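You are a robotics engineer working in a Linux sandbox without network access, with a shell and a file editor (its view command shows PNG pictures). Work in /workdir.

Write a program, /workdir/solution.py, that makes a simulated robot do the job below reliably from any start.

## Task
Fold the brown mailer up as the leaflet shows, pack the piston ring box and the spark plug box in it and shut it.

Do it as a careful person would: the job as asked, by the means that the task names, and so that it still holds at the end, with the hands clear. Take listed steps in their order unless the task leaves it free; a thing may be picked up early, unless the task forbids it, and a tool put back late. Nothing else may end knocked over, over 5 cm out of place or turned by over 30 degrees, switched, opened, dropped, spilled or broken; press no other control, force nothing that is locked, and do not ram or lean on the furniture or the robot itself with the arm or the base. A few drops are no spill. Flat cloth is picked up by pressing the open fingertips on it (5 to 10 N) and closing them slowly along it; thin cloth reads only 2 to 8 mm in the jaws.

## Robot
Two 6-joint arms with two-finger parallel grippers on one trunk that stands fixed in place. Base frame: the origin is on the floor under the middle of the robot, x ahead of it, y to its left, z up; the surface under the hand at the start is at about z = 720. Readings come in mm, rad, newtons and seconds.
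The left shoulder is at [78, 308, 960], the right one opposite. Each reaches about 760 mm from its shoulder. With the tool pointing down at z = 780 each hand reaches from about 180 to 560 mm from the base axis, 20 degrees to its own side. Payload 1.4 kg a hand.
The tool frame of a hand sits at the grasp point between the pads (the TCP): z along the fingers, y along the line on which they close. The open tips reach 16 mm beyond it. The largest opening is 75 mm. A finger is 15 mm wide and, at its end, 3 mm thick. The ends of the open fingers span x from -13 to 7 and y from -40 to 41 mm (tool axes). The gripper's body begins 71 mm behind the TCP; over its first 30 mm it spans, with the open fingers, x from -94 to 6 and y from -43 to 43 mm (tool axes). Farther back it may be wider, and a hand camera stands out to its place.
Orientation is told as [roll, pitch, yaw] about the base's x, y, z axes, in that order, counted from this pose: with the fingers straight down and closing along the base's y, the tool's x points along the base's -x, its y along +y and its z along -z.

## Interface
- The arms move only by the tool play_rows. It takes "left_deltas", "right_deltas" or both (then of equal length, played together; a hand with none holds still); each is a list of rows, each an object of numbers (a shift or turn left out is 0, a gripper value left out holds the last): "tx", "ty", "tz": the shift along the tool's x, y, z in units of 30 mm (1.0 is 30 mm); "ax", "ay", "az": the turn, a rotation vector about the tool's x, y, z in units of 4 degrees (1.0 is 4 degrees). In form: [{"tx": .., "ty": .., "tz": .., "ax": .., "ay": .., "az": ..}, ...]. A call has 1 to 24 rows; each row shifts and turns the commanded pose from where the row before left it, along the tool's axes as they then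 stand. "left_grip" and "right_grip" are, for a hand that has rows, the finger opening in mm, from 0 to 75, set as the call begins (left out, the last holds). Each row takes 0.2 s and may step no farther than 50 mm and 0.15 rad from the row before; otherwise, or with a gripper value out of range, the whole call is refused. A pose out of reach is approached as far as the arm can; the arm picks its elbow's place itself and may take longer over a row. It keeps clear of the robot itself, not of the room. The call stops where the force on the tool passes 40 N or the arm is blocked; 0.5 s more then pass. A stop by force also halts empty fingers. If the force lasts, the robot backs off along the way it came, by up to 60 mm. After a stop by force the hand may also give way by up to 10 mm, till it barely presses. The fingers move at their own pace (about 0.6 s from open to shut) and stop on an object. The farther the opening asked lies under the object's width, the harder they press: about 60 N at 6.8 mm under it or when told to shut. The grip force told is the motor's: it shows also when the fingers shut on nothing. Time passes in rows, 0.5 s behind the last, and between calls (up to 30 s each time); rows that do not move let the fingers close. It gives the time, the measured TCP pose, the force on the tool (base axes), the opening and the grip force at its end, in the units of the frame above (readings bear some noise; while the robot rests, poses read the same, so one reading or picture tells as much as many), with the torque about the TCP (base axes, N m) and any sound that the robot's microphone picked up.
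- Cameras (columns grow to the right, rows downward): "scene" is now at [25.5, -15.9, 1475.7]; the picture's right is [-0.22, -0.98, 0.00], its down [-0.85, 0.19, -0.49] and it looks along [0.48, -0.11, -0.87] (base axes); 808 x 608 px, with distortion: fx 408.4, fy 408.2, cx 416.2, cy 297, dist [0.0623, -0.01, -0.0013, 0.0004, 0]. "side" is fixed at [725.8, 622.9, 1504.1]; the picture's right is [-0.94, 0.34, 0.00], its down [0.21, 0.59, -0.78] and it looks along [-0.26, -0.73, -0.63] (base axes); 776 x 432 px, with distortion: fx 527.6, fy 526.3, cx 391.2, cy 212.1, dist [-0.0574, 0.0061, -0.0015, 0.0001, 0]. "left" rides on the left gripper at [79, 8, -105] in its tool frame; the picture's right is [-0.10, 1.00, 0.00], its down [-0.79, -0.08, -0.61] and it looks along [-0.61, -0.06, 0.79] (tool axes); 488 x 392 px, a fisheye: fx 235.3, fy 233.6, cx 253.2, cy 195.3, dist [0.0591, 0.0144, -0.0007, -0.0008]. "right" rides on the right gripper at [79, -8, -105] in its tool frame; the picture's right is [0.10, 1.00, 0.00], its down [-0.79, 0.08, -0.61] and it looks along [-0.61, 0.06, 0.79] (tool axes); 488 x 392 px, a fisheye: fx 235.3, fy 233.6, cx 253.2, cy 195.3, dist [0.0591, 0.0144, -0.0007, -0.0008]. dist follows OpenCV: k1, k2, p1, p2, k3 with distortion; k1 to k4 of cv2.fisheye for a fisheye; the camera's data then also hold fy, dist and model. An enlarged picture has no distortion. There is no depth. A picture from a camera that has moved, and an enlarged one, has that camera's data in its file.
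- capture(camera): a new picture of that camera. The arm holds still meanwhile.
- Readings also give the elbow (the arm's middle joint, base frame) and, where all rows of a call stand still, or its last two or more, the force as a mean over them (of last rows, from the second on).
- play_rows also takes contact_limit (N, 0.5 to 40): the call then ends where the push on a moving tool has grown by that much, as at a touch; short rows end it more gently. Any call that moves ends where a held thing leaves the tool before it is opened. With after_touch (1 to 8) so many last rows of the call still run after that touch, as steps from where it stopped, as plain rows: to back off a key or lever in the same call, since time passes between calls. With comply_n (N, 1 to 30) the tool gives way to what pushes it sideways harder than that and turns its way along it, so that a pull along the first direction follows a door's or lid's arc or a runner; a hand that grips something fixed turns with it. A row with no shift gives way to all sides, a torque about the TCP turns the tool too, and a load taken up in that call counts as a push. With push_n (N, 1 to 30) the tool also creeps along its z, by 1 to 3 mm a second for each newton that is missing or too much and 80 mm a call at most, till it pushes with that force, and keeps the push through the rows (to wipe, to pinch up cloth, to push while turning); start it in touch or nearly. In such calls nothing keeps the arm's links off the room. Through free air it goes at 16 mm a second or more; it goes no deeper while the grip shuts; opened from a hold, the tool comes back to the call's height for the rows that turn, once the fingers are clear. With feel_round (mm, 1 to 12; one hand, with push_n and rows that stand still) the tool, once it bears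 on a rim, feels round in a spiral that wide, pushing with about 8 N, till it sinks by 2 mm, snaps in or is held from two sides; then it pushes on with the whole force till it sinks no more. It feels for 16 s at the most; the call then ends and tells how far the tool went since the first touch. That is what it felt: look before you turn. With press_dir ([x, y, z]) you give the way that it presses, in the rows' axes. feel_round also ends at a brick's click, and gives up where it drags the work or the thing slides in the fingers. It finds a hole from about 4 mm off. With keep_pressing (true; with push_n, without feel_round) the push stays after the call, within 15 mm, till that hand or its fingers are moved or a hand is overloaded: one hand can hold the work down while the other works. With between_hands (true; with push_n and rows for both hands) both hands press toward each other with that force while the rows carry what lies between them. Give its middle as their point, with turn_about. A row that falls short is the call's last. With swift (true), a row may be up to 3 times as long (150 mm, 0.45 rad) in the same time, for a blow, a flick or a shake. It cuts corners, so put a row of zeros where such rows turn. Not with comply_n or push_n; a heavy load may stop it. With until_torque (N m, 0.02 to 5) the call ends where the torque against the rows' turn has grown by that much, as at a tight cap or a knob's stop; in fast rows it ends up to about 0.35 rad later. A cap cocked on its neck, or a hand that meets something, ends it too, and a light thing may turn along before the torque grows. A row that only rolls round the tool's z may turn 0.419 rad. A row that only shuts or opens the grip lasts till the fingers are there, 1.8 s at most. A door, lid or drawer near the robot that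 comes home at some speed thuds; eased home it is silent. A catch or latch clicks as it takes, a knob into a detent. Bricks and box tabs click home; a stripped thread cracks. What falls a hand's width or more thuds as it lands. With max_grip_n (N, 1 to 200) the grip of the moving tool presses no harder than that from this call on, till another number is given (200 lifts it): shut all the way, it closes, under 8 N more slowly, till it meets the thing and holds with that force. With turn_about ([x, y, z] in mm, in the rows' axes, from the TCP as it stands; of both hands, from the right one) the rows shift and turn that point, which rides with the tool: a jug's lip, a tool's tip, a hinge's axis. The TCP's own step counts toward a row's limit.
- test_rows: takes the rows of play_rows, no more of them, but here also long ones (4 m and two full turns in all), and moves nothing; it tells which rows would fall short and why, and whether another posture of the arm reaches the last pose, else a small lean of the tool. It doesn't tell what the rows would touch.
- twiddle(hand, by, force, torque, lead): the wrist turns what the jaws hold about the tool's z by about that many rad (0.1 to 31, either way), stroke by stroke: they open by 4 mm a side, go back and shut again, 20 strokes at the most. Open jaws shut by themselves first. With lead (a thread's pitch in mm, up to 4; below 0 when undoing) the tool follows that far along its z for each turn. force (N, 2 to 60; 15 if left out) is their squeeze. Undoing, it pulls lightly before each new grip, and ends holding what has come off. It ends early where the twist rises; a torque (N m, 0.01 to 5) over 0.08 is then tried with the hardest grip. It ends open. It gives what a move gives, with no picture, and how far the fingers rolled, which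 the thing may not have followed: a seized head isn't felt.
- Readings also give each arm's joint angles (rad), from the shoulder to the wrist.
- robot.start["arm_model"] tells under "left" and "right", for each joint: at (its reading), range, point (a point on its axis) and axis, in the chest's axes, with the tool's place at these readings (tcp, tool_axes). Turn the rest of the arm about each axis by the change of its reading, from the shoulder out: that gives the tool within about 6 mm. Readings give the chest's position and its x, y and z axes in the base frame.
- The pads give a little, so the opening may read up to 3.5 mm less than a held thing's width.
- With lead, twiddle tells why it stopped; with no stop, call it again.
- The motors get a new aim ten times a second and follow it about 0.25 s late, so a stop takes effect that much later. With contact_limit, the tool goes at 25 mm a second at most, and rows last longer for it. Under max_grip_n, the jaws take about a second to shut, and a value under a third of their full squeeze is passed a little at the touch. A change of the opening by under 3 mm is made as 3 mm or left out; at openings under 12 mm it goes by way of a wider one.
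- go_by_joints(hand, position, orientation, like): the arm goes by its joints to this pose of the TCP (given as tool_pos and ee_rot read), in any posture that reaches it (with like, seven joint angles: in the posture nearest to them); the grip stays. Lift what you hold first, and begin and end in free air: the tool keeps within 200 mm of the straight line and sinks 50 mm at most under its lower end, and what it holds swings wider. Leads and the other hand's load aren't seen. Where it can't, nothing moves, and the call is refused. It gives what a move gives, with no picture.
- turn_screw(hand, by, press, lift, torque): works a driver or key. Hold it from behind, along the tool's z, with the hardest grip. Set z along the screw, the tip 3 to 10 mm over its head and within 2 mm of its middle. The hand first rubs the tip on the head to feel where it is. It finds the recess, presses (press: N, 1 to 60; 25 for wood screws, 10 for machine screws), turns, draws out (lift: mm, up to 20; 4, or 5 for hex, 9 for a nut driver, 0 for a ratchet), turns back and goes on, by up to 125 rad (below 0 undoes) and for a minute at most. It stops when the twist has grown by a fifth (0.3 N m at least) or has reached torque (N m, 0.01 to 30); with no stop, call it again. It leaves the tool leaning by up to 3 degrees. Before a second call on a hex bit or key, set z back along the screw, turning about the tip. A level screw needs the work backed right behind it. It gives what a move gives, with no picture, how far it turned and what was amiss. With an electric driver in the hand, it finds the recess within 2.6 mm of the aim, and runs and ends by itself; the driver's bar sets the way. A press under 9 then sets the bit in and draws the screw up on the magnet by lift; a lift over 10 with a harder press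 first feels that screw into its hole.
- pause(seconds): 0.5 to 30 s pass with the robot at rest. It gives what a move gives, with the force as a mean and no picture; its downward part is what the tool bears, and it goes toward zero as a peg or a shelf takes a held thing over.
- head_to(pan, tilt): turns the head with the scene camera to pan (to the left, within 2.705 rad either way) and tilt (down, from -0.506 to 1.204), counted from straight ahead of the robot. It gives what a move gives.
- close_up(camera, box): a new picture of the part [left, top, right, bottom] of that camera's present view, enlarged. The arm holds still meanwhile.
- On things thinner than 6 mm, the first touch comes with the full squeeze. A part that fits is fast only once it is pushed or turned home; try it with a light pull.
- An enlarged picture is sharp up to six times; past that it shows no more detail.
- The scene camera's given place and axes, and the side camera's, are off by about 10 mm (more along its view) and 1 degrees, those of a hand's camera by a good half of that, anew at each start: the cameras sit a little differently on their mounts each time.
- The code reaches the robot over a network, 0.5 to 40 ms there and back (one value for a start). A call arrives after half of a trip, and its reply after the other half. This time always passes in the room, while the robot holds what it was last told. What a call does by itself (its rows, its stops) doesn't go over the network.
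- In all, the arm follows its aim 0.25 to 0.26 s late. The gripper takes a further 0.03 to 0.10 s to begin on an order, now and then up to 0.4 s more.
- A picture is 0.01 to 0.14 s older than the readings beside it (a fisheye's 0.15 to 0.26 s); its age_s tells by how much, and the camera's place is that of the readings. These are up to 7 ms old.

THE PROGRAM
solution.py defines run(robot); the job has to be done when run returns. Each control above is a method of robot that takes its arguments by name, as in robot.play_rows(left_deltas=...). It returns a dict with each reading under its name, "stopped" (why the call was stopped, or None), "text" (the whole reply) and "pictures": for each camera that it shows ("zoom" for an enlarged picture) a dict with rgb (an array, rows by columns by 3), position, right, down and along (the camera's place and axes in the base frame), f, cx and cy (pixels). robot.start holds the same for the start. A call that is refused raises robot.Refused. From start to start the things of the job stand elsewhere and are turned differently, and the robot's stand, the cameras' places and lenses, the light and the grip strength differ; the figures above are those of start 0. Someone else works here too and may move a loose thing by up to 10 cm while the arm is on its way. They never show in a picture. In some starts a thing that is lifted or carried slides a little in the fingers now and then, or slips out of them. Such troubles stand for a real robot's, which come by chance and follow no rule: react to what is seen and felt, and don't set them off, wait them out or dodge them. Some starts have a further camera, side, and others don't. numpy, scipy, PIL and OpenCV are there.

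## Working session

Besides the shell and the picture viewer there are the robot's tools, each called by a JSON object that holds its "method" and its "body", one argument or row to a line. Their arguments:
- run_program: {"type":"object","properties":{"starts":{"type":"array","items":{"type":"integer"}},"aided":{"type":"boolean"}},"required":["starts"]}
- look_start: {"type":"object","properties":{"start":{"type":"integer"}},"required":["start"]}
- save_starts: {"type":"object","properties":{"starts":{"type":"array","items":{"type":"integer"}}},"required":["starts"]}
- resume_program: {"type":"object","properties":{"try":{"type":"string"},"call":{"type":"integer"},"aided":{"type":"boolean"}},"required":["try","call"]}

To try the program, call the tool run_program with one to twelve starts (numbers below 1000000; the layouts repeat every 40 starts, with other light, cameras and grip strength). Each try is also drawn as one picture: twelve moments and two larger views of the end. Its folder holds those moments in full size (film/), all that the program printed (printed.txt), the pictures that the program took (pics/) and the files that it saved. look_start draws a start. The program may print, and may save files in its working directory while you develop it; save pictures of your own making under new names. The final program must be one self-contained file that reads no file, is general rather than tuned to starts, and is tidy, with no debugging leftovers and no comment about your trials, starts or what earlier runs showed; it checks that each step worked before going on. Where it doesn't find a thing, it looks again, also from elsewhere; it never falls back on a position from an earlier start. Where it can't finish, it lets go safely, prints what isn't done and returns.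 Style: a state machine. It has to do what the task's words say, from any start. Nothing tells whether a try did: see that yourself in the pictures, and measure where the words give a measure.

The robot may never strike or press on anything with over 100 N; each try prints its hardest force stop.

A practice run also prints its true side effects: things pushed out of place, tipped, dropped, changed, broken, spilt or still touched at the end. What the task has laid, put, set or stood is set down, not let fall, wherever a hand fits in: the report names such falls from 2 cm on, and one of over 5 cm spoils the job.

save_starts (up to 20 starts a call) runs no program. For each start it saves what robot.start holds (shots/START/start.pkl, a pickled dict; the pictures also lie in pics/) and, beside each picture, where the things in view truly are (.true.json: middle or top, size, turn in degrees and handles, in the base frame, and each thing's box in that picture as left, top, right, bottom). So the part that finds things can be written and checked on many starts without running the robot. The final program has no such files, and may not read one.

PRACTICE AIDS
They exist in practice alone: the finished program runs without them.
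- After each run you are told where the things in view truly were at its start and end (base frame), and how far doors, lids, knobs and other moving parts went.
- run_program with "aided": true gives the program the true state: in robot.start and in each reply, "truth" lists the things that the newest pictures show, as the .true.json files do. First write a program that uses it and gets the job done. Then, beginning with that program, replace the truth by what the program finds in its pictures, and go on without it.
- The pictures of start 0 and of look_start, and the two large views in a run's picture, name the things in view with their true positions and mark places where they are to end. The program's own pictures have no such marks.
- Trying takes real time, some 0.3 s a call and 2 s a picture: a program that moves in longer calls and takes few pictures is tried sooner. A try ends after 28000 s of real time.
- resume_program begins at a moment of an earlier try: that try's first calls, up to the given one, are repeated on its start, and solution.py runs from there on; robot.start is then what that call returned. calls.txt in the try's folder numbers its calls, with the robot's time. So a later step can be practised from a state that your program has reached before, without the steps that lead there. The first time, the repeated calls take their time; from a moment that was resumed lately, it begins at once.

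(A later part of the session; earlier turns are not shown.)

```bash
cd /workdir; wc -l src/*.py; cat src/p4_motion.py
```

```text
   305 src/p1_arm.py
   190 src/p2_mailer.py
   461 src/p3_sight.py
   376 src/p4_motion.py
   882 src/p5_job.py
  2214 total
# ------------------------------------------------------------------ moving

BACK_OF_BENCH = (410, 65), (560, 500)      # distance from the front edge and height of the ramp and the leaflet


def rest_spot(name):
    return Spot(vec(290, 420 * SIDES[name], 905), POINTING_DOWN)


def lookout_spot(name):
    return Spot(vec(350, 270 * SIDES[name], 920), lean(0, 0, 125 * SIDES[name]))


def joint_path(corners):
    """Rows of joint angles through the corners, eased at both ends."""
    corners = np.array(corners)
    lengths = abs(np.diff(corners, axis=0) / vec(0.08, 0.08, 0.08, 0.11, 0.11, 0.12)).max(1)
    marks = np.r_[0, np.cumsum(lengths)]
    strides = np.r_[0.5, np.ones(max(0, int(np.ceil(marks[-1] - 1.6)))), 0.6, 0.35, 0.15]
    stations = np.cumsum(strides) / strides.sum() * marks[-1]
    return list(np.transpose([np.interp(stations, marks, joint) for joint in corners.T]))


class Body:
    """Both arms, moved one at a time and kept clear of each other and of the work."""

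    def __init__(self, robot):
        self.robot = robot
        self.arms = {side: Arm(name, robot.start) for side, name in ((LEFT, "left"), (RIGHT, "right"))}
        self.mailer = self.edge = self.pinning = None
        self.parcels = []
        self.clicks = 0

    def call(self, control, **arguments):
        reply = getattr(self.robot, control)(**arguments)
        self.clicks += "click" in reply["text"]
        if "left_tool_pos" in reply:
            for arm in self.arms.values():
                arm.read(reply)
        return reply

    def other(self, arm):
        return self.arms[RIGHT if arm is self.arms[LEFT] else LEFT]

    def after_stop(self, moving, reason):
        """A stop takes the load off both arms; it is harmless where card has merely left loose fingers."""
        holder = self.arms.get(self.pinning)
        for arm in self.arms.values():
            arm.sent = arm.reading
        if "left the tool" not in reason or holder in moving or any(parcel.held for parcel in self.parcels):
            raise Setback(reason)
        if holder:
            goal = holder.goal
            holder.start_over()
            self.move(holder, [goal])

    def after_short_row(self, arm, reason, opening):
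        """A row that falls short is harmless where the wrist has merely relaxed as the fingers opened."""
        if not (opening and "by 0.0 mm" in reason):
            arm.sent = arm.reading
            raise Setback(reason)
        arm.sent = arm.sent[0], arm.reading[1]

    def play_together(self, commands, **options):
        """Plays the commands of one arm or both, and goes on where a call ends early for a harmless reason."""
        for _ in range(15):
            commands = {arm: arm.cut_up(poses or [arm.sent]) for arm, poses in commands.items()}
            count = min(24, max(map(len, commands.values())))
            played = {arm: (poses + poses[-1:] * count)[:count] for arm, poses in commands.items()}
            reply = self.call("play_rows", **{arm.name + "_deltas": arm.rows(poses) for arm, poses in played.items()}, **options)
            short = re.search(r"(left|right) hand out of reach.*", reply["text"])
            hitch = reply["stopped"] or short and short[0]
            row = int(re.search(r"row (\d+)|$", hitch or "")[1] or count)
            for arm, poses in played.items():
                arm.sent = poses[row - 1]
            if reply["stopped"]:
                self.after_stop(played, hitch)
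            elif short:
                self.after_short_row(self.arms[SIDES[short[1]] * LEFT], hitch, bool(options))
            else:
                options = {}
            commands = {arm: poses[min(row, count - bool(hitch)):] for arm, poses in commands.items()}
            if not any(commands.values()):
                return
        raise Setback("the arm is stopped again and again")

    def play(self, arm, commands, grip=None, squeeze=200):
        options = {} if grip is None else {arm.name + "_grip": float(grip), "max_grip_n": float(squeeze)}
        self.play_together({arm: commands}, **options)

    def move(self, arm, spots, pace=12, **options):
        self.play(arm, arm.follow(spots, pace), **options)

    def work(self, arm, spots, pace=12, **options):
        """Moves through spots that are given in the mailer's frame."""
        self.move(arm, [self.mailer.placed(spot) for spot in spots], pace, **options)

    def set_grip(self, arm, opening, squeeze=200):
        self.play(arm, [arm.sent] * (6 if squeeze < 200 else 2), grip=opening, squeeze=squeeze)

    def touch_down(self, arm, spot, force):
        """Sets the fingertips gently on a spot (base frame) and presses down."""
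        self.move(arm, [spot.shifted(7 * Z)])
        self.settle(arm, 2.5)
        self.play(arm, arm.follow([replace(spot, force=-3 * Z)], 2.5) + arm.follow([replace(spot, force=-force * Z)], 12))

    def settle(self, arm, within=1.2):
        for _ in range(3):
            if np.linalg.norm(arm.miss()) < within:
                break
            before = arm.motors
            self.play(arm, arm.nudge())
            arm.slack = np.clip(arm.slack + arm.motors - before, -BACKLASH, BACKLASH)

    def go_by_joints(self, arm, spot):
        """The one move to an absolute pose; after it the commanded pose is known."""
        (tcp, axes), = arm.follow([spot], np.inf)[-1:]
        turned = Rotation.from_matrix(axes @ POINTING_DOWN).as_euler("xyz")
        self.call("go_by_joints", hand=arm.name, position=tcp.tolist(), orientation=turned.tolist(),
                  like=np.insert(arm.wanted, 2, 0).tolist())
        arm.sent = tcp, axes

    def depth(self, points):
        """How far behind the bench's front edge points are."""
        normal, offset = self.edge
        return points @ normal - offset

    def gap_to_back(self, balls):
        """How far the balls are from what stands along the back of the bench."""
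        if self.edge is None:
            return np.inf
        depth, height = self.depth(balls[:, :3]), balls[:, 2] - BENCH
        return min((np.hypot(np.maximum(back - depth, 0), np.maximum(height - top, 0)) - balls[:, 3]).min()
                   for back, top in BACK_OF_BENCH)

    def room_at(self, arm, spot, gap):
        """How comfortable a spot is for an arm: below 0 it is out of reach or too near the trunk."""
        margin = arm.margin(spot)
        if margin < 0.06:
            return margin - 0.06
        balls = arm_balls(arm.name, arm.joints_for(spot), gap)
        return min(margin - 0.06, (gap_to_trunk(balls) - 20) / 100, (self.gap_to_back(balls) - 10) / 100, 0.25)

    def clearance(self, arm, q, gap):
        balls, other = arm_balls(arm.name, q, gap), self.other(arm)
        gaps = [(balls[:, 2] - balls[:, 3]).min() - BENCH, self.gap_to_back(balls), gap_to_trunk(balls) - 5,
                gap_between(balls, arm_balls(other.name, other.wanted, other.gap)) - 10]
        gaps += [parcel.gap_to(balls) for parcel in self.parcels if not parcel.held]
        if self.mailer:
            gaps += self.mailer.gaps_to(balls).values()
        return min(gaps)

    def route(self, arm, end, gap):
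        """The first of a few ways through the air that keeps clear of everything, else the clearest."""
        def raised(q, by):
            tcp, axes = links(arm.name, q)[:2]
            higher, margin = solve(arm.name, tcp + by * Z, axes)
            return higher if margin > 0.05 or by == 0 else None

        start = arm.wanted
        rest = arm.joints_for(rest_spot(arm.name))
        heights = sorted(product((0, 40, 90, 150), repeat=2), key=sum)
        ways = [[start, raised(start, up), *by, raised(end, down), end] for by in ([], [rest]) for up, down in heights]
        ends = [(links(arm.name, q)[0], self.clearance(arm, q, gap)) for q in (start, end)]
        best, best_slack = None, -np.inf
        for corners in ways:
            if any(corner is None for corner in corners):
                continue
            path, slack = joint_path(corners), np.inf
            for q in path[:-1]:
                tcp = links(arm.name, q)[0]
                needed = min(22, *(room + 0.1 * np.linalg.norm(tcp - place) - 3 for place, room in ends))
                slack = min(slack, self.clearance(arm, q, gap) - needed)
                if slack < min(best_slack, 0):
                    break
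            if slack > best_slack:
                best, best_slack = path, slack
            if slack >= 0:
                break
        return best

    def travel(self, arm, spot, grip=None):
        if arm.margin(spot) < -0.05:
            raise Setback(f"the {arm.name} hand cannot reach {spot.point.round()}")
        path = self.route(arm, arm.joints_for(spot), max(arm.gap, grip or 0))
        self.play(arm, arm.swing(path[:-1]) + [arm.step_to(spot)], grip=grip)

    def rest(self, arm):
        self.travel(arm, rest_spot(arm.name))



# ------------------------------------------------------------------ looking

HEAD_PAN, HEAD_TILT = -0.05, 1.05
SHOULDER_PLATE = np.array([(105, y, 850, 68) for y in range(-400, 401, 30)], float)
OWN_HAND_BALLS = 31
GOOD_SHARE, GOOD_PARCEL = 0.62, 0.6


class Watcher(Body):
    """The body with its three cameras, and what they tell of the work and of the arms' own errors."""

    def __init__(self, robot):
        super().__init__(robot)
        pictures = robot.start["pictures"]
        self.belief = Belief()
        self.casts = {name: colour_cast(pictures[name]) for name in ("scene", *SIDES)}
        self.mounts = {arm.name: fit_mount(Camera.of(pictures[arm.name]).seen_from(*arm.reading)) for arm in self.arms.values()}
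        self.head = None

    def adopt(self):
        self.mailer = mailer_of(self.belief.state)
        for arm in self.arms.values():
            arm.offset = arm_error(self.belief.state, arm.name)

    def expect(self, angles, spread=12):
        for hinge, angle in angles.items():
            self.belief.expect(hinge_index(hinge), angle, spread)
        self.adopt()

    def hiding(self, looking=None):
        """Balls for what the robot hides from a camera."""
        balls = [] if looking else [SHOULDER_PLATE]
        for arm in self.arms.values():
            filled = arm_balls(arm.name, arm.joints(), arm.gap)
            balls.append(filled[:OWN_HAND_BALLS] + (0, 0, 0, 3) if arm is looking else filled + (0, 0, 0, 8))
        return np.vstack(balls)

    def head_view(self, point, radius):
        """An enlarged picture of what lies within a radius of a point."""
        size = vec(*self.head.picture["rgb"].shape[1::-1])
        half = np.minimum(self.head.picture["f"] * radius / np.linalg.norm(point - self.head.position) * size / size[1], size / 2)
        middle = np.clip(self.head.project(point), half, size - half)
        box = np.r_[middle - half, middle + half].round().astype(int).tolist()
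        picture = self.call("close_up", camera="scene", box=box)["pictures"]["zoom"]
        return View(Camera.of(picture), self.casts["scene"], self.hiding())

    def hand_view(self, arm):
        time.sleep(0.4)
        picture = self.call("capture", camera=arm.name)["pictures"][arm.name]
        if self.mounts[arm.name][1] < 0.7 and arm.gap > 74:
            anew = fit_mount(Camera.of(picture).seen_from(*arm.reading))
            self.mounts[arm.name] = max(self.mounts[arm.name], anew, key=lambda mount: mount[1])
        self.belief.expect(SLACK[arm.name], 0, SLACK_SPREAD)
        self.belief.loosen(ZEROS[arm.name], 0.03)
        self.adopt()
        return View(replace(self.mounts[arm.name][0], picture=picture), self.casts[arm.name], self.hiding(arm), arm)

    def explain(self, view, needed=GOOD_SHARE):
        state, information, share = self.belief.fit(view)
        if share >= needed:
            self.belief.accept(state, information)
            self.adopt()
        return share >= needed

    def bench_view(self):
        return self.head_view(vec(460, -20, BENCH), 420)

    def wide_views(self):
        """The whole bench as the head sees it, and then as each hand does from high up."""
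        yield self.bench_view()
        for arm in self.arms.values():
            self.travel(arm, lookout_spot(arm.name), grip=75)
            view = self.hand_view(arm)
            self.rest(arm)
            yield view

    def search_mailer(self, view):
        """Whether a view shows the mailer anywhere on the bench."""
        known = self.belief.state.copy(), self.belief.covariance.copy()
        for place in self.belief.search(view):
            self.belief.expect(PLACE, place, (10, 10, 4))
            if self.explain(view, 0.5):
                return True
        self.belief.state, self.belief.covariance = known
        return False

    def track_mailer(self):
        """Whether the head sees the mailer about where and as it is believed to be."""
        view = self.head_view(self.mailer.to_base(vec(0, 50, 50)), 205)
        for place, hinges in (((2.5, 2.5, 1.2), 3.2), ((12, 12, 6), 10)):
            self.belief.loosen(PLACE, place)
            self.belief.loosen(HINGES, hinges)
            if self.explain(view):
                return True
        return False

    def look(self):
        """Sees how the mailer lies after it was touched; the hands stay where they are."""
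        if not (self.track_mailer() or self.search_mailer(self.bench_view())):
            raise Setback("the mailer is not to be seen")

    def find_mailer(self):
        if not any(self.search_mailer(view) for view in self.wide_views()):
            raise Setback("the mailer is nowhere to be seen")
        self.track_mailer()

    def sight(self, arm, load=np.zeros((0, 4))):
        """Sees from a hand where its fingers truly are; a mailer that is not where it was is a setback."""
        self.belief.loosen(PLACE, (0.5, 0.5, 0.15))
        self.belief.loosen(HINGES, 0.7)
        view = self.hand_view(arm)
        view.balls = np.vstack([view.balls, load])
        if not self.explain(view, 0.5):
            before = self.mailer
            self.look()
            if np.linalg.norm(self.mailer.to_base(FLOOR_CORNERS) - before.to_base(FLOOR_CORNERS), axis=1).max() > 10:
                raise Setback("the mailer has moved")
            self.explain(view, 0.35)
        return view

    def sight_parcel(self, arm, parcel):
        """Sees from a hand just where a box lies; one that is not about where it was is a setback."""
        view = self.hand_view(arm)
        self.explain(view, 0.5)
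        found, score = fit_parcel(view, view.camera(self.belief.state), parcel, 20, 20)
        self.note("parcel from hand", round(score, 2), found.centre - parcel.centre, wrapped(found.yaw - parcel.yaw, 180))
        if score < GOOD_PARCEL:
            raise Setback(f"the {parcel.name} is not where it was")
        parcel.centre, parcel.yaw = found.centre, found.yaw

    def track_parcel(self, parcel):
        """Whether the head sees a box about where it is believed to be."""
        if parcel.centre is None:
            return False
        view = self.head_view(parcel.centre, 130)
        found, score = fit_parcel(view, view.camera(self.belief.state), parcel.lying_at(*parcel.centre[:2]), 24)
        if score > GOOD_PARCEL:
            parcel.centre, parcel.yaw = found.centre, found.yaw
        return score > GOOD_PARCEL

    def find_parcel(self, parcel):
        for view in self.wide_views():
            found, score = search_parcel(view, view.camera(self.belief.state), parcel)
            if score > 0.3:
                parcel.centre, parcel.yaw = parcel.lying_at(*found.centre[:2]).centre, found.yaw
                if self.track_parcel(parcel) or score > GOOD_PARCEL or self.mailer.contains(parcel.centre):
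                    return
        raise Setback(f"the {parcel.name} is nowhere to be seen")

    def look_at_parcels(self):
        for parcel in self.parcels:
            if not parcel.packed:
                if not self.track_parcel(parcel):
                    self.find_parcel(parcel)
                parcel.packed = self.mailer.contains(parcel.centre)

    def calibrate(self, arm):
        """A look at the flat blank from two sides tells the arm's errors."""
        side = SIDES[arm.name]
        x, y, _ = self.mailer.to_base(40 * Y)
        for swing, tilt in ((0, 5), (50 * side, 30)):
            for nearer in range(0, 300, 15):
                point = vec(np.clip(x - nearer / 2, 360, 430), side * np.clip(side * y + 70 + nearer, -40, 250), BENCH + 110)
                away = bearing(point - arm_base(arm.name))
                spot = Spot(point, lean(away - swing, tilt, away + 180 + swing))
                if arm.margin(spot) > 0.15:
                    break
            self.travel(arm, spot, grip=75)
            self.sight(arm)
        self.rest(arm)

    def survey(self):
        """Takes the hands out of the view, then finds the mailer, the boxes and the bench's edge."""
        for arm in self.arms.values():
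            self.go_by_joints(arm, rest_spot(arm.name))
        self.call("head_to", pan=HEAD_PAN, tilt=HEAD_TILT)
        self.head = Camera.of(self.call("capture", camera="scene")["pictures"]["scene"])
        self.belief.state[PLACE] = 400, -100, -90
        self.find_mailer()
        for arm in self.arms.values():
            self.calibrate(arm)
        self.look_at_parcels()
        view, on_bench = self.bench_view(), np.array([thing.centre for thing in (self.mailer, *self.parcels)])
        self.edge = find_bench_edge(view, view.camera(self.belief.state), on_bench)[1:]
```

```bash
cd /workdir; sed -n 1,420p src/p5_job.py
```

```text
# ------------------------------------------------------------------ the job

STAGES = ("back_wall", "front_wall", "left_ears", "right_ears", "right_side", "left_side", "pack",
          "tuck_flap", "first_wing", "second_wing", "shut")
PATIENCE = 4            # setbacks that a stage may have
WORK_YAW = -90
HOVER = 42
TO_FRONT, TO_BACK = 270, 90
DRAG_POINTS = [(0, 0), (0, 158), (0, 232)] + [(side * x, y) for side in (LEFT, RIGHT) for x, y in
                                              ((180, 0), (115, 0), (102, -77), (102, 77), (97, 163))]
RAISED = {"back wall": 18, "front wall": 25}        # from these angles on the fingers get behind a wall
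SETTING_TIME = 12
PACKING_TILT = 38
HELD_FRONT = 87.5
FOLD_DEPTH, FOLD_SLANT = 36, 24
FLAP_END, FORK_GAP, ROLL_GAP = 207.8, 40, 52


@dataclass
class Stroke:
    """How the left hand pushes a panel round; the right hand does it mirrored.

    A row gives the hinge's angle, the moment it takes (N mm), the point of the blank that is touched,
    and the hand's lean there. `give` is how far the hinge itself yields along Y, in mm for each newton;
    `gain` is by which share the push grows for each mm that the hand lags.
    """
    rows: tuple
    face: int = 1
    give: float = 0.0
    gain: float = 0.0

    def spot(self, side, hinge, angles, effort=0.0, off=0.0):
        keys, *columns = np.transpose(self.rows)
        moment, x, y, toward, tilt, camera = (np.interp(angles[hinge], keys, column) for column in columns)
        point = vec(-side * x, y, 0)
        lever = np.linalg.norm(np.cross(point - PANELS[hinge].pivot, PANELS[hinge].axis))
        axes = lean(toward, tilt, camera) if side == LEFT else lean(180 - toward, tilt, 180 - camera)
        spot = against(angles, point[:2], axes, effort * moment / lever, off, self.face)
        return replace(spot, point=spot.point + self.give * spot.force * Y)


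BACK_WALL = Stroke(((20, 120, -52, 222, 35, 55, 305), (60, 120, -52, 222, 25, 62, 295), (100, 150, -52, 222, 17, 64, 287),
                    (122, 150, -52, 170, 10, 52, 280), (131, 150, -45, 100, 0, 32, 272), (140, 375, -45, 98, 0, 22, 270)))
LID_BACK = Stroke(((62, 0, -20, 232, 65, 50, 245),), face=-1)
FRONT_WALL = Stroke(((40, 160, 20, -78, 52, 31, 199), (85, 160, 20, -94, 34, 43, 217), (120, 160, 20, -94, 31, 39, 234),
                     (152, 160, 20, -94, 48, 33, 238)))
FRONT_EAR = Stroke(((0, 36, -118, -78, 0, 32, 290), (75, 36, -118, -78, 25, 27, 270), (152, 36, -118, -78, 20, 20, 270)))
BACK_EAR = Stroke(((-20, 36, -118, 78, 0, 62, 232), (20, 36, -118, 78, 9, 60, 242), (75, 36, -118, 78, 44, 55, 243),
                   (152, 36, -118, 78, 82, 36, 271)))
FLAT_EAR = Stroke(((0, 30, -118, -68, 200, 8, 270),), face=-1)
TUCK_FLAP = Stroke(((0, 400, -15, 254, 4, 60, 267), (25, 270, -15, 254, 5, 52, 268), (45, 170, -15, 253, 5, 45, 269),
                    (90, 120, -15, 249, 22, 32, 249), (122, 110, -15, 248, 40, 30, 244)), give=1.5, gain=0.04)
LID_WING = Stroke(((0, 60, -116, 163, 0, 51, 221), (50, 60, -116, 163, 21, 49, 227), (100, 60, -116, 163, 44, 55, 171),
                   (153, 60, -116, 163, 84, 62, 143)))
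LAST_WING = Stroke(((0, 60, -116, 163, 10, 55, 215), (50, 60, -116, 163, 25, 49, 212), (100, 60, -116, 163, 40, 52, 167),
                    (153, 60, -116, 163, 58, 63, 137)), give=3)


def across_side(side, inward, backward):
    """Fingers that close across a side wall, their tips tilted toward the middle and toward the lid."""
    return about(X, backward) @ lean(outward(-side), inward, TO_FRONT)


def side_angles(side, outer, top, inner):
    return {sided(side, "outer wall"): outer, sided(side, "wall top"): top, sided(side, "inner wall"): inner}


def outward(side):
    """The bearing of one side in the mailer's frame."""
    return 0 if side == RIGHT else 180


def shovel_spot(side, angle):
    """The shut fingers under a side flap, whose end lies on them."""
    tilt, backward, force = (np.interp(angle, (20, 45, 70, 92), values) for values in
                             ((43, 40, 30, 14), (21, 20, 20, 24), (0.3, 1, 1.2, 1.2)))
    axes = across_side(side, tilt, backward)
    place, panel = on_panel(sided(side, "inner wall"), side_angles(side, angle, 0, 0), side * FLAP_END, -24)
    return Spot(place, axes, force * panel[:, 2], pad(axes, 14, -side * X) - 22 * Z)


def roll_spot(side, top):
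    """The inner finger of the open hand behind the inner wall, to push it over the ears."""
    axes = across_side(side, np.interp(top, (0, 45, 90), (14, 8, 0)), 24)
    spot = against(side_angles(side, 91, top, 0), (side * 189, -18), axes, np.interp(top, (0, 25), (1.2, 2.8)))
    return replace(spot, tip=pad(axes, ROLL_GAP, -side * X))


def hold_spot(side, angles):
    """The hand astride the front wall, which it keeps a little short of upright to let the inner wall pass.

    Once the tuck flap is folded forward the hand leans more, to stay under it.
    """
    x, z, slant = (46, 34, 36) if angles["tuck flap"] < 30 else (38, 44, 50)
    return Spot(vec(side * x, -51.8, z), about(X, 90 - HELD_FRONT) @ lean(outward(-side), slant, outward(side)))


def astride_spot(side, x, z, down=0.0):
    return Spot(vec(side * x, np.interp(z, (10, 34), (-13, -18)), z), across_side(side, 0, 24), -down * Z)


def lid_hold_spot(side, x=66, z=86, slant=64):
    """The hand astride a flat wing, its tips on the lid and the rest of it clear of the tuck flap."""
    return Spot(vec(side * x, 51.5, z), lean(outward(-side), slant, outward(side)))


def fold_spot(side, lid, tuck, gap, down=0.0, closing=0.0):
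    """The open hand over the fold between lid and tuck flap, its front finger on the flap."""
    place, _ = on_panel("tuck flap", {"back wall": 90, "lid": lid, "tuck flap": tuck}, 0, 207 + FOLD_DEPTH, -CARD / 2)
    axes = about(X, max(0, lid + tuck / 2 - 90)) @ lean(outward(-side), FOLD_SLANT, outward(side))
    return Spot(place + 1.5 * Z, axes, down * axes[:, 2] - closing * about(X, lid)[:, 1], pad(axes, gap, -Y))


def lid_spot(side, lid, tilt, gap, closing):
    """The same hand with its back finger on the lid."""
    place, panel = on_panel("lid", {"back wall": 90, "lid": lid}, 0, 207 - FOLD_DEPTH, -CARD / 2)
    axes = about(X, tilt) @ lean(outward(-side), FOLD_SLANT, outward(side))
    return Spot(place + 1.5 * Z, axes, closing * panel[:, 2], pad(axes, gap, Y))


def pad(axes, gap, toward):
    """The end of the pad of that finger which lies toward a direction."""
    return TIP + Y * np.sign(axes[:, 1] @ toward) * gap / 2


def between(first, last, share):
    return Mailer(first.centre + (last.centre - first.centre) * share,
                  first.yaw + wrapped(last.yaw - first.yaw) * share)


class Job(Watcher):
    """The state machine: each state is a method that gives the name of the next."""

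    def __init__(self, robot):
        super().__init__(robot)
        self.parcels = [Parcel("piston ring box", vec(66, 55, 16), True, -19),
                        Parcel("spark plug box", vec(85, 24, 20), False, 34)]
        self.state, self.stage = "find", STAGES[0]
        self.target = None

    def run(self):
        setbacks = Counter()
        while self.state != "done":
            try:
                self.state = self.step()
            except (Setback, self.robot.Refused) as reason:
                print(f"Setback in {self.state}: {reason}")
                setbacks[self.stage] += 1
                if setbacks[self.stage] > PATIENCE:
                    return self.give_up()
                self.state = "recover"
        print("The mailer is folded, packed and shut.")

    def step(self):
        if self.state in STAGES:
            self.stage = self.state
            if not self.in_place():
                raise Setback("the mailer has wandered off")
        return getattr(self, self.state)()

    def let_go(self):
        """Sets down what is carried and draws both hands out of the work, the one that holds the mailer last."""
        arms = sorted(self.arms.values(), key=lambda arm: arm is self.arms.get(self.pinning))
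        self.pinning = None
        for parcel in self.parcels:
            if parcel.held:
                self.put_back(parcel)
        for arm in arms:
            arm.start_over()
            if arm.goal.point[2] < BENCH + 180:
                self.set_grip(arm, min(75, arm.gap + 20))
                way = Z if arm.goal.axes[2, 2] < -0.75 else -arm.goal.axes[:, 2]
                spots = [arm.goal.shifted(by * way) for by in (20, 40, 60, 75)]
                self.move(arm, [arm.goal, *takewhile(lambda spot: arm.margin(spot) > 0, spots)])
        for arm in arms:
            self.rest(arm)
            self.go_by_joints(arm, rest_spot(arm.name))

    def recover(self):
        self.let_go()
        if self.target is None:
            return "find"
        if not self.track_mailer():
            self.find_mailer()
        self.look_at_parcels()
        return "park"

    def give_up(self):
        print("Not done:", ", ".join(STAGES[STAGES.index(self.stage):]).replace("_", " "))
        try:
            self.let_go()
        except (Setback, self.robot.Refused) as reason:
            print(f"The hands are not clear: {reason}")

    # -------------------------------------------------------------- making room

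    def find(self):
        self.survey()
        places = [Mailer(vec(x, y, BENCH), WORK_YAW) for x in range(400, 470, 5) for y in range(-130, 45, 5)]
        places = [place for place in places if self.depth(place.to_base(FLOOR_CORNERS)).min() > 5]
        if not places:
            raise Setback("there is no room on the bench")
        self.target = min(places, key=lambda place: np.hypot(3 * (place.centre[0] - 400), place.centre[1] - 10)
                          + 3 * max(0, self.depth(place.centre) - 168))
        return "park"

    def grasp_spot(self, parcel, camera, tilt):
        """The hand across a box, its tips tilted away from the camera's side."""
        point = parcel.centre + (4 + 6 * np.sin(np.radians(tilt)) - parcel.size[2] / 2) * Z - heading(camera) * tilt / 6
        return Spot(point, lean(camera + 180, tilt, camera))

    def room_over(self, arm, spot):
        return min(self.room_at(arm, where, 75) for where in (spot, spot.shifted(HOVER * Z)))

    def can_stand(self, arm, spot, gap, parcel):
        """Whether a hand gets to a spot by a box without touching the other box or the mailer."""
        if self.room_at(arm, spot, gap) <= 0:
            return False
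        balls = arm_balls(arm.name, arm.joints_for(spot), gap)
        return (all(other.gap_to(balls) > 0 for other in self.parcels if other.name != parcel.name)
                and min(self.mailer.gaps_to(balls).values()) > -2 * CARD)

    def grasps(self, parcel, tilts, quarters=(0, 2)):
        """The ways to take a box, as (arm, camera bearing, tilt), the best first; odd quarters take it by its ends."""
        found = []
        for arm, quarter, tilt in product(self.arms.values(), quarters, tilts):
            spot = self.grasp_spot(parcel, parcel.yaw + 90 * quarter, tilt)
            room = self.room_over(arm, spot)
            if room > 0 and parcel.size[1 - quarter % 2] < 70 and self.can_stand(arm, spot, 75, parcel):
                found.append((room - abs(tilt - 20) / 200 - quarter % 2 * 0.3, arm, parcel.yaw + 90 * quarter, tilt))
        return [way[1:] for way in sorted(found, key=lambda way: -way[0])]

    def lies_free(self, parcel, spare):
        """Whether a box is well on the bench and clear of the other one and of the mailer."""
        ball = parcel.ball()
        return (30 + spare < self.depth(parcel.centre) < 360 - spare
                and all(other.gap_to(ball) > 2 * spare for other in self.parcels if other.name != parcel.name)
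                and min(self.mailer.gaps_to(ball).values()) > spare)

    def out_of_the_way(self, parcel, spare):
        """Whether a box leaves room for the mailer on its way to its place, and for the hands there."""
        (x, y, _), ball = self.target.from_base(parcel.centre), parcel.ball()
        return (max(y - 170, abs(x) - 295) > ball[0, 3] + spare
                and all(min(between(self.mailer, self.target, share).gaps_to(ball).values()) > 4 + spare
                        for share in np.linspace(0, 1, 5)))

    def take_parcel(self, parcel, arm, camera, tilt):
        self.travel(arm, self.grasp_spot(parcel, camera, tilt).shifted(HOVER * Z), grip=75)
        yaw = parcel.yaw
        self.sight_parcel(arm, parcel)
        spot = self.grasp_spot(parcel, camera + wrapped(parcel.yaw - yaw, 90), tilt)
        for height in (20, 0):
            self.move(arm, [spot.shifted(height * Z)])
            self.settle(arm, 2)
        self.set_grip(arm, 0, squeeze=14)
        self.tell(arm, "gripped")
        if abs(arm.gap - parcel.extent(spot.axes[:, 1])) > 8:
            raise Setback(f"the {parcel.name} is not in the fingers")
        parcel.held = arm, spot, arm.gap

    def is_held(self, parcel):
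        arm, _, gap = parcel.held
        return abs(arm.gap - gap) < 4

    def set_down(self, parcel, spot, opening):
        """Lowers a held box till it bears, takes the load off the hand and opens that."""
        arm = parcel.held[0]
        self.move(arm, [replace(spot, force=-2 * Z)], pace=3)
        self.tell(arm, "down")
        if not self.is_held(parcel):
            raise Setback(f"the {parcel.name} has left the fingers")
        self.move(arm, [arm.spot()])
        self.set_grip(arm, opening)
        parcel.held, parcel.centre = None, parcel.lying_at(*spot.tcp[:2]).centre

    def carry(self, parcel, place, lift=HOVER):
        arm = parcel.held[0]
        self.move(arm, [arm.goal.shifted(lift * Z)], pace=20)
        self.travel(arm, place.shifted(HOVER * Z))
        self.move(arm, [place.shifted(6 * Z)])
        self.set_down(parcel, place, 75)
        self.move(arm, [place.shifted(HOVER * Z)])
        self.rest(arm)

    def put_back(self, parcel):
        """Returns a box that is still in the fingers to where it was taken from."""
        arm, spot, _ = parcel.held
        arm.start_over()
        if self.is_held(parcel):
            near = np.linalg.norm((arm.goal.point - spot.point)[:2]) < 30
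            self.carry(parcel, spot, max(0, BENCH + (20 if near else 110) - arm.goal.point[2]))
        parcel.held = None

    def shove_spot(self, parcel, shove, arm, tilt, camera):
        """The shut fingers, stretched out, just behind that face of a box from which it is shoved."""
        away, way = bearing(parcel.centre - arm_base(arm.name)), unit(shove)
        face = parcel.centre - way * parcel.extent(way) / 2 + (10 - parcel.size[2] / 2) * Z
        spots = [Spot(face - behind * way, lean(away, tilt, away + 180 + camera)) for behind in range(8, 40, 2)]
        return next((spot for spot in spots if parcel.gap_to(arm_balls(arm.name, arm.joints_for(spot), 0)) > 3), spots[-1])

    def shove_nearer(self, parcel):
        """Slides a box that no hand can take toward a shoulder."""
        def distance(shove):
            return min(np.linalg.norm(parcel.centre + shove - arm_base(name)) for name in SIDES)

        shoves = [length * heading(parcel.yaw + 90 * quarter) for length in (80, 55, 30) for quarter in range(4)]
        shoves = [shove for shove in shoves if self.lies_free(replace(parcel, centre=parcel.centre + shove), 0)]
        attitudes = ((30, 0), (40, 0), (48, 0), (58, 55), (58, -55), (62, 82), (62, -82))
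        for shove, attitude, arm in product(sorted(shoves, key=distance), attitudes, self.arms.values()):
            spot = self.shove_spot(parcel, shove, arm, *attitude)
            if all(self.can_stand(arm, spot.shifted(by), 0, parcel) for by in (0 * Z, HOVER * Z, 1.1 * shove)):
                self.travel(arm, spot.shifted(HOVER * Z), grip=0)
                self.sight_parcel(arm, parcel)
                spot = self.shove_spot(parcel, shove, arm, *attitude)
                for height in (18, 0):
                    self.move(arm, [spot.shifted(height * Z)])
                    self.settle(arm, 2)
                self.move(arm, [spot.shifted(1.1 * shove), spot.shifted(shove), spot.shifted(shove + HOVER * Z)], pace=7)
                parcel.centre = parcel.centre + shove
                return self.rest(arm)
        raise Setback(f"the {parcel.name} is out of reach")

    def put_aside(self, parcel):
        """Takes a box out of the way to where it can be taken for packing, else to where the left hand gets at it."""
        places = [parcel.lying_at(x, y) for x in range(400, 720, 15) for y in range(-150, 420, 15)]
        places.sort(key=lambda place: np.linalg.norm(place.centre - arm_base("left")))
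        grasps = self.grasps(parcel, (10, 20, 30, 38, 45, 51), range(4))
        final = [place for place in places if 45 < self.depth(place.centre) < 345 and self.out_of_the_way(place, 14)]
        for choice, takers in ((final, SIDES), (places, ["left"])):
            choice = list(islice((place for place in choice if self.lies_free(place, 16)), 60))
            for (arm, camera, tilt), place, swing in product(grasps, choice, (0, 35, -35, 70, -70)):
                toward = bearing(arm_base(arm.name) - place.centre) + swing
                spot, there = self.grasp_spot(place, toward, tilt), replace(place, yaw=parcel.yaw + toward - camera)
                if self.room_over(arm, spot) > 0 and all(
                        any(taker.name in takers for taker, *_ in self.grasps(replace(there, yaw=there.yaw + off), [PACKING_TILT]))
                        for off in (-12, 12)):
                    self.take_parcel(parcel, arm, camera, tilt)
                    return self.carry(parcel, spot)
        self.shove_nearer(parcel)

    def park(self):
        for _ in range(8):
            in_the_way = [parcel for parcel in self.parcels if not parcel.packed
                          and not (self.out_of_the_way(parcel, 0) and self.grasps(parcel, [PACKING_TILT]))]
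            if not in_the_way:
                return "drag"
            self.put_aside(min(in_the_way, key=lambda parcel: np.linalg.norm(parcel.centre - arm_base("left"))))
            self.look_at_parcels()
        raise Setback("the boxes are still in the way")

    def drag_spots(self, arm, point, swing, poses):
        """One fingertip on a point of the blank, for each of the blank's poses; the hand leans, to be soft."""
        spots = []
        for pose in poses:
            place = pose.to_base(vec(*point, CARD))
            away = bearing(place - arm_base(arm.name))
            spots.append(standing(place, lean(away + swing, 42, away + 180)))
        return spots

    def can_drag(self, point, poses):
        """Whether a fingertip on a point stays over the bench, and on flat card even if the blank follows only a third."""
        flat = [index for index, (axes, _) in enumerate(panel_frames(self.mailer.angles).values()) if axes[2, 2] > 0.99]
        places = np.array([pose.to_base(vec(*point, 0)) for pose in poses])
        slipped = between(poses[0], poses[-1], 1 / 3).from_base(places[-1] + 6 * np.array([X, -X, Y, -Y]))
        return np.isin(panel_at(np.vstack([vec(*point, 0), slipped])), flat).all() and self.depth(places).min() > 12

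    def drag_holds(self, poses):
        """How well both arms can slide the blank through the poses, and for each its point and swing."""
        points = [point for point in DRAG_POINTS if self.can_drag(point, poses)]
        choices = []
        for arm in self.arms.values():
            holds = []
            for point, swing in product(points, (-90, -45, 0, 45, 90)):
                spots = self.drag_spots(arm, point, swing, poses)
                balls = [arm_balls(arm.name, arm.joints_for(spot), 0) for spot in spots]
                room = min(self.room_at(arm, spot, 0) for spot in spots)
                holds.append((min(room, (min(self.mailer.gaps_to(balls[0]).values()) + 5) / 10), point, swing, balls))
            choices.append(sorted(holds, key=lambda hold: -hold[0])[:20])

        def merit(pair):
            left, right = pair
            apart = min(gap_between(*balls) for balls in zip(left[3], right[3]))
            spread = np.linalg.norm(np.subtract(left[1], right[1]))
            return min(left[0], right[0], (apart - 40) / 100, (spread - 150) / 500) + spread / 5000

        best = max(product(*choices), key=merit, default=None)
        return (merit(best), [hold[1:3] for hold in best]) if best else (-np.inf, None)

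    def slide(self, paths):
        """Fingertips that press on the blank carry it along their paths, and rise from it."""
        commands = {}
        for arm, spots in paths.items():
            pulls = [unit(new.point - old.point) * min(3.3, 1.1 * row + 1) for row, (old, new) in enumerate(zip(spots, spots[1:]))]
            commands[arm] = [arm.step_to(replace(spot, force=pull - 6 * Z)) for spot, pull in zip(spots, pulls + pulls[-1:])]
        self.play_together(commands)
        ends = {arm: arm.spot(arm.goal.tip).point * (1, 1, 0) + spots[-1].point * Z for arm, spots in paths.items()}
        self.play_together({arm: arm.follow([replace(arm.goal, point=end + up * Z, force=-down * Z)
                                             for up, down in ((0, 4), (8, 0), (30, 0))], 15) for arm, end in ends.items()})

    def way_to_target(self, share=1.0):
        return [between(self.mailer, self.target, part) for part in np.linspace(0, share, 21)]

    def slide_flat(self):
        """Slides the blank as far toward its place as is safe in one go; gives the pose that it should get to."""
        legs = []
        for share in (1, 0.7, 0.5, 0.35, 0.2):
            poses = self.way_to_target(share)
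            legs.append((*self.drag_holds(poses[::5]), poses))
            if legs[-1][0] > 0:
                break
        merit, holds, poses = max(legs, key=lambda leg: leg[0])
        self.note("leg", [round(leg[0], 2) for leg in legs], holds)
        if holds is None:
            raise Setback("the mailer cannot be slid")
        paths = {arm: self.drag_spots(arm, *hold, poses) for arm, hold in zip(self.arms.values(), holds)}
        for arm, spots in paths.items():
            self.travel(arm, spots[0].shifted(HOVER * Z), grip=0)
            self.sight(arm)
        for arm, spots in paths.items():
            self.touch_down(arm, spots[0], 6)
```

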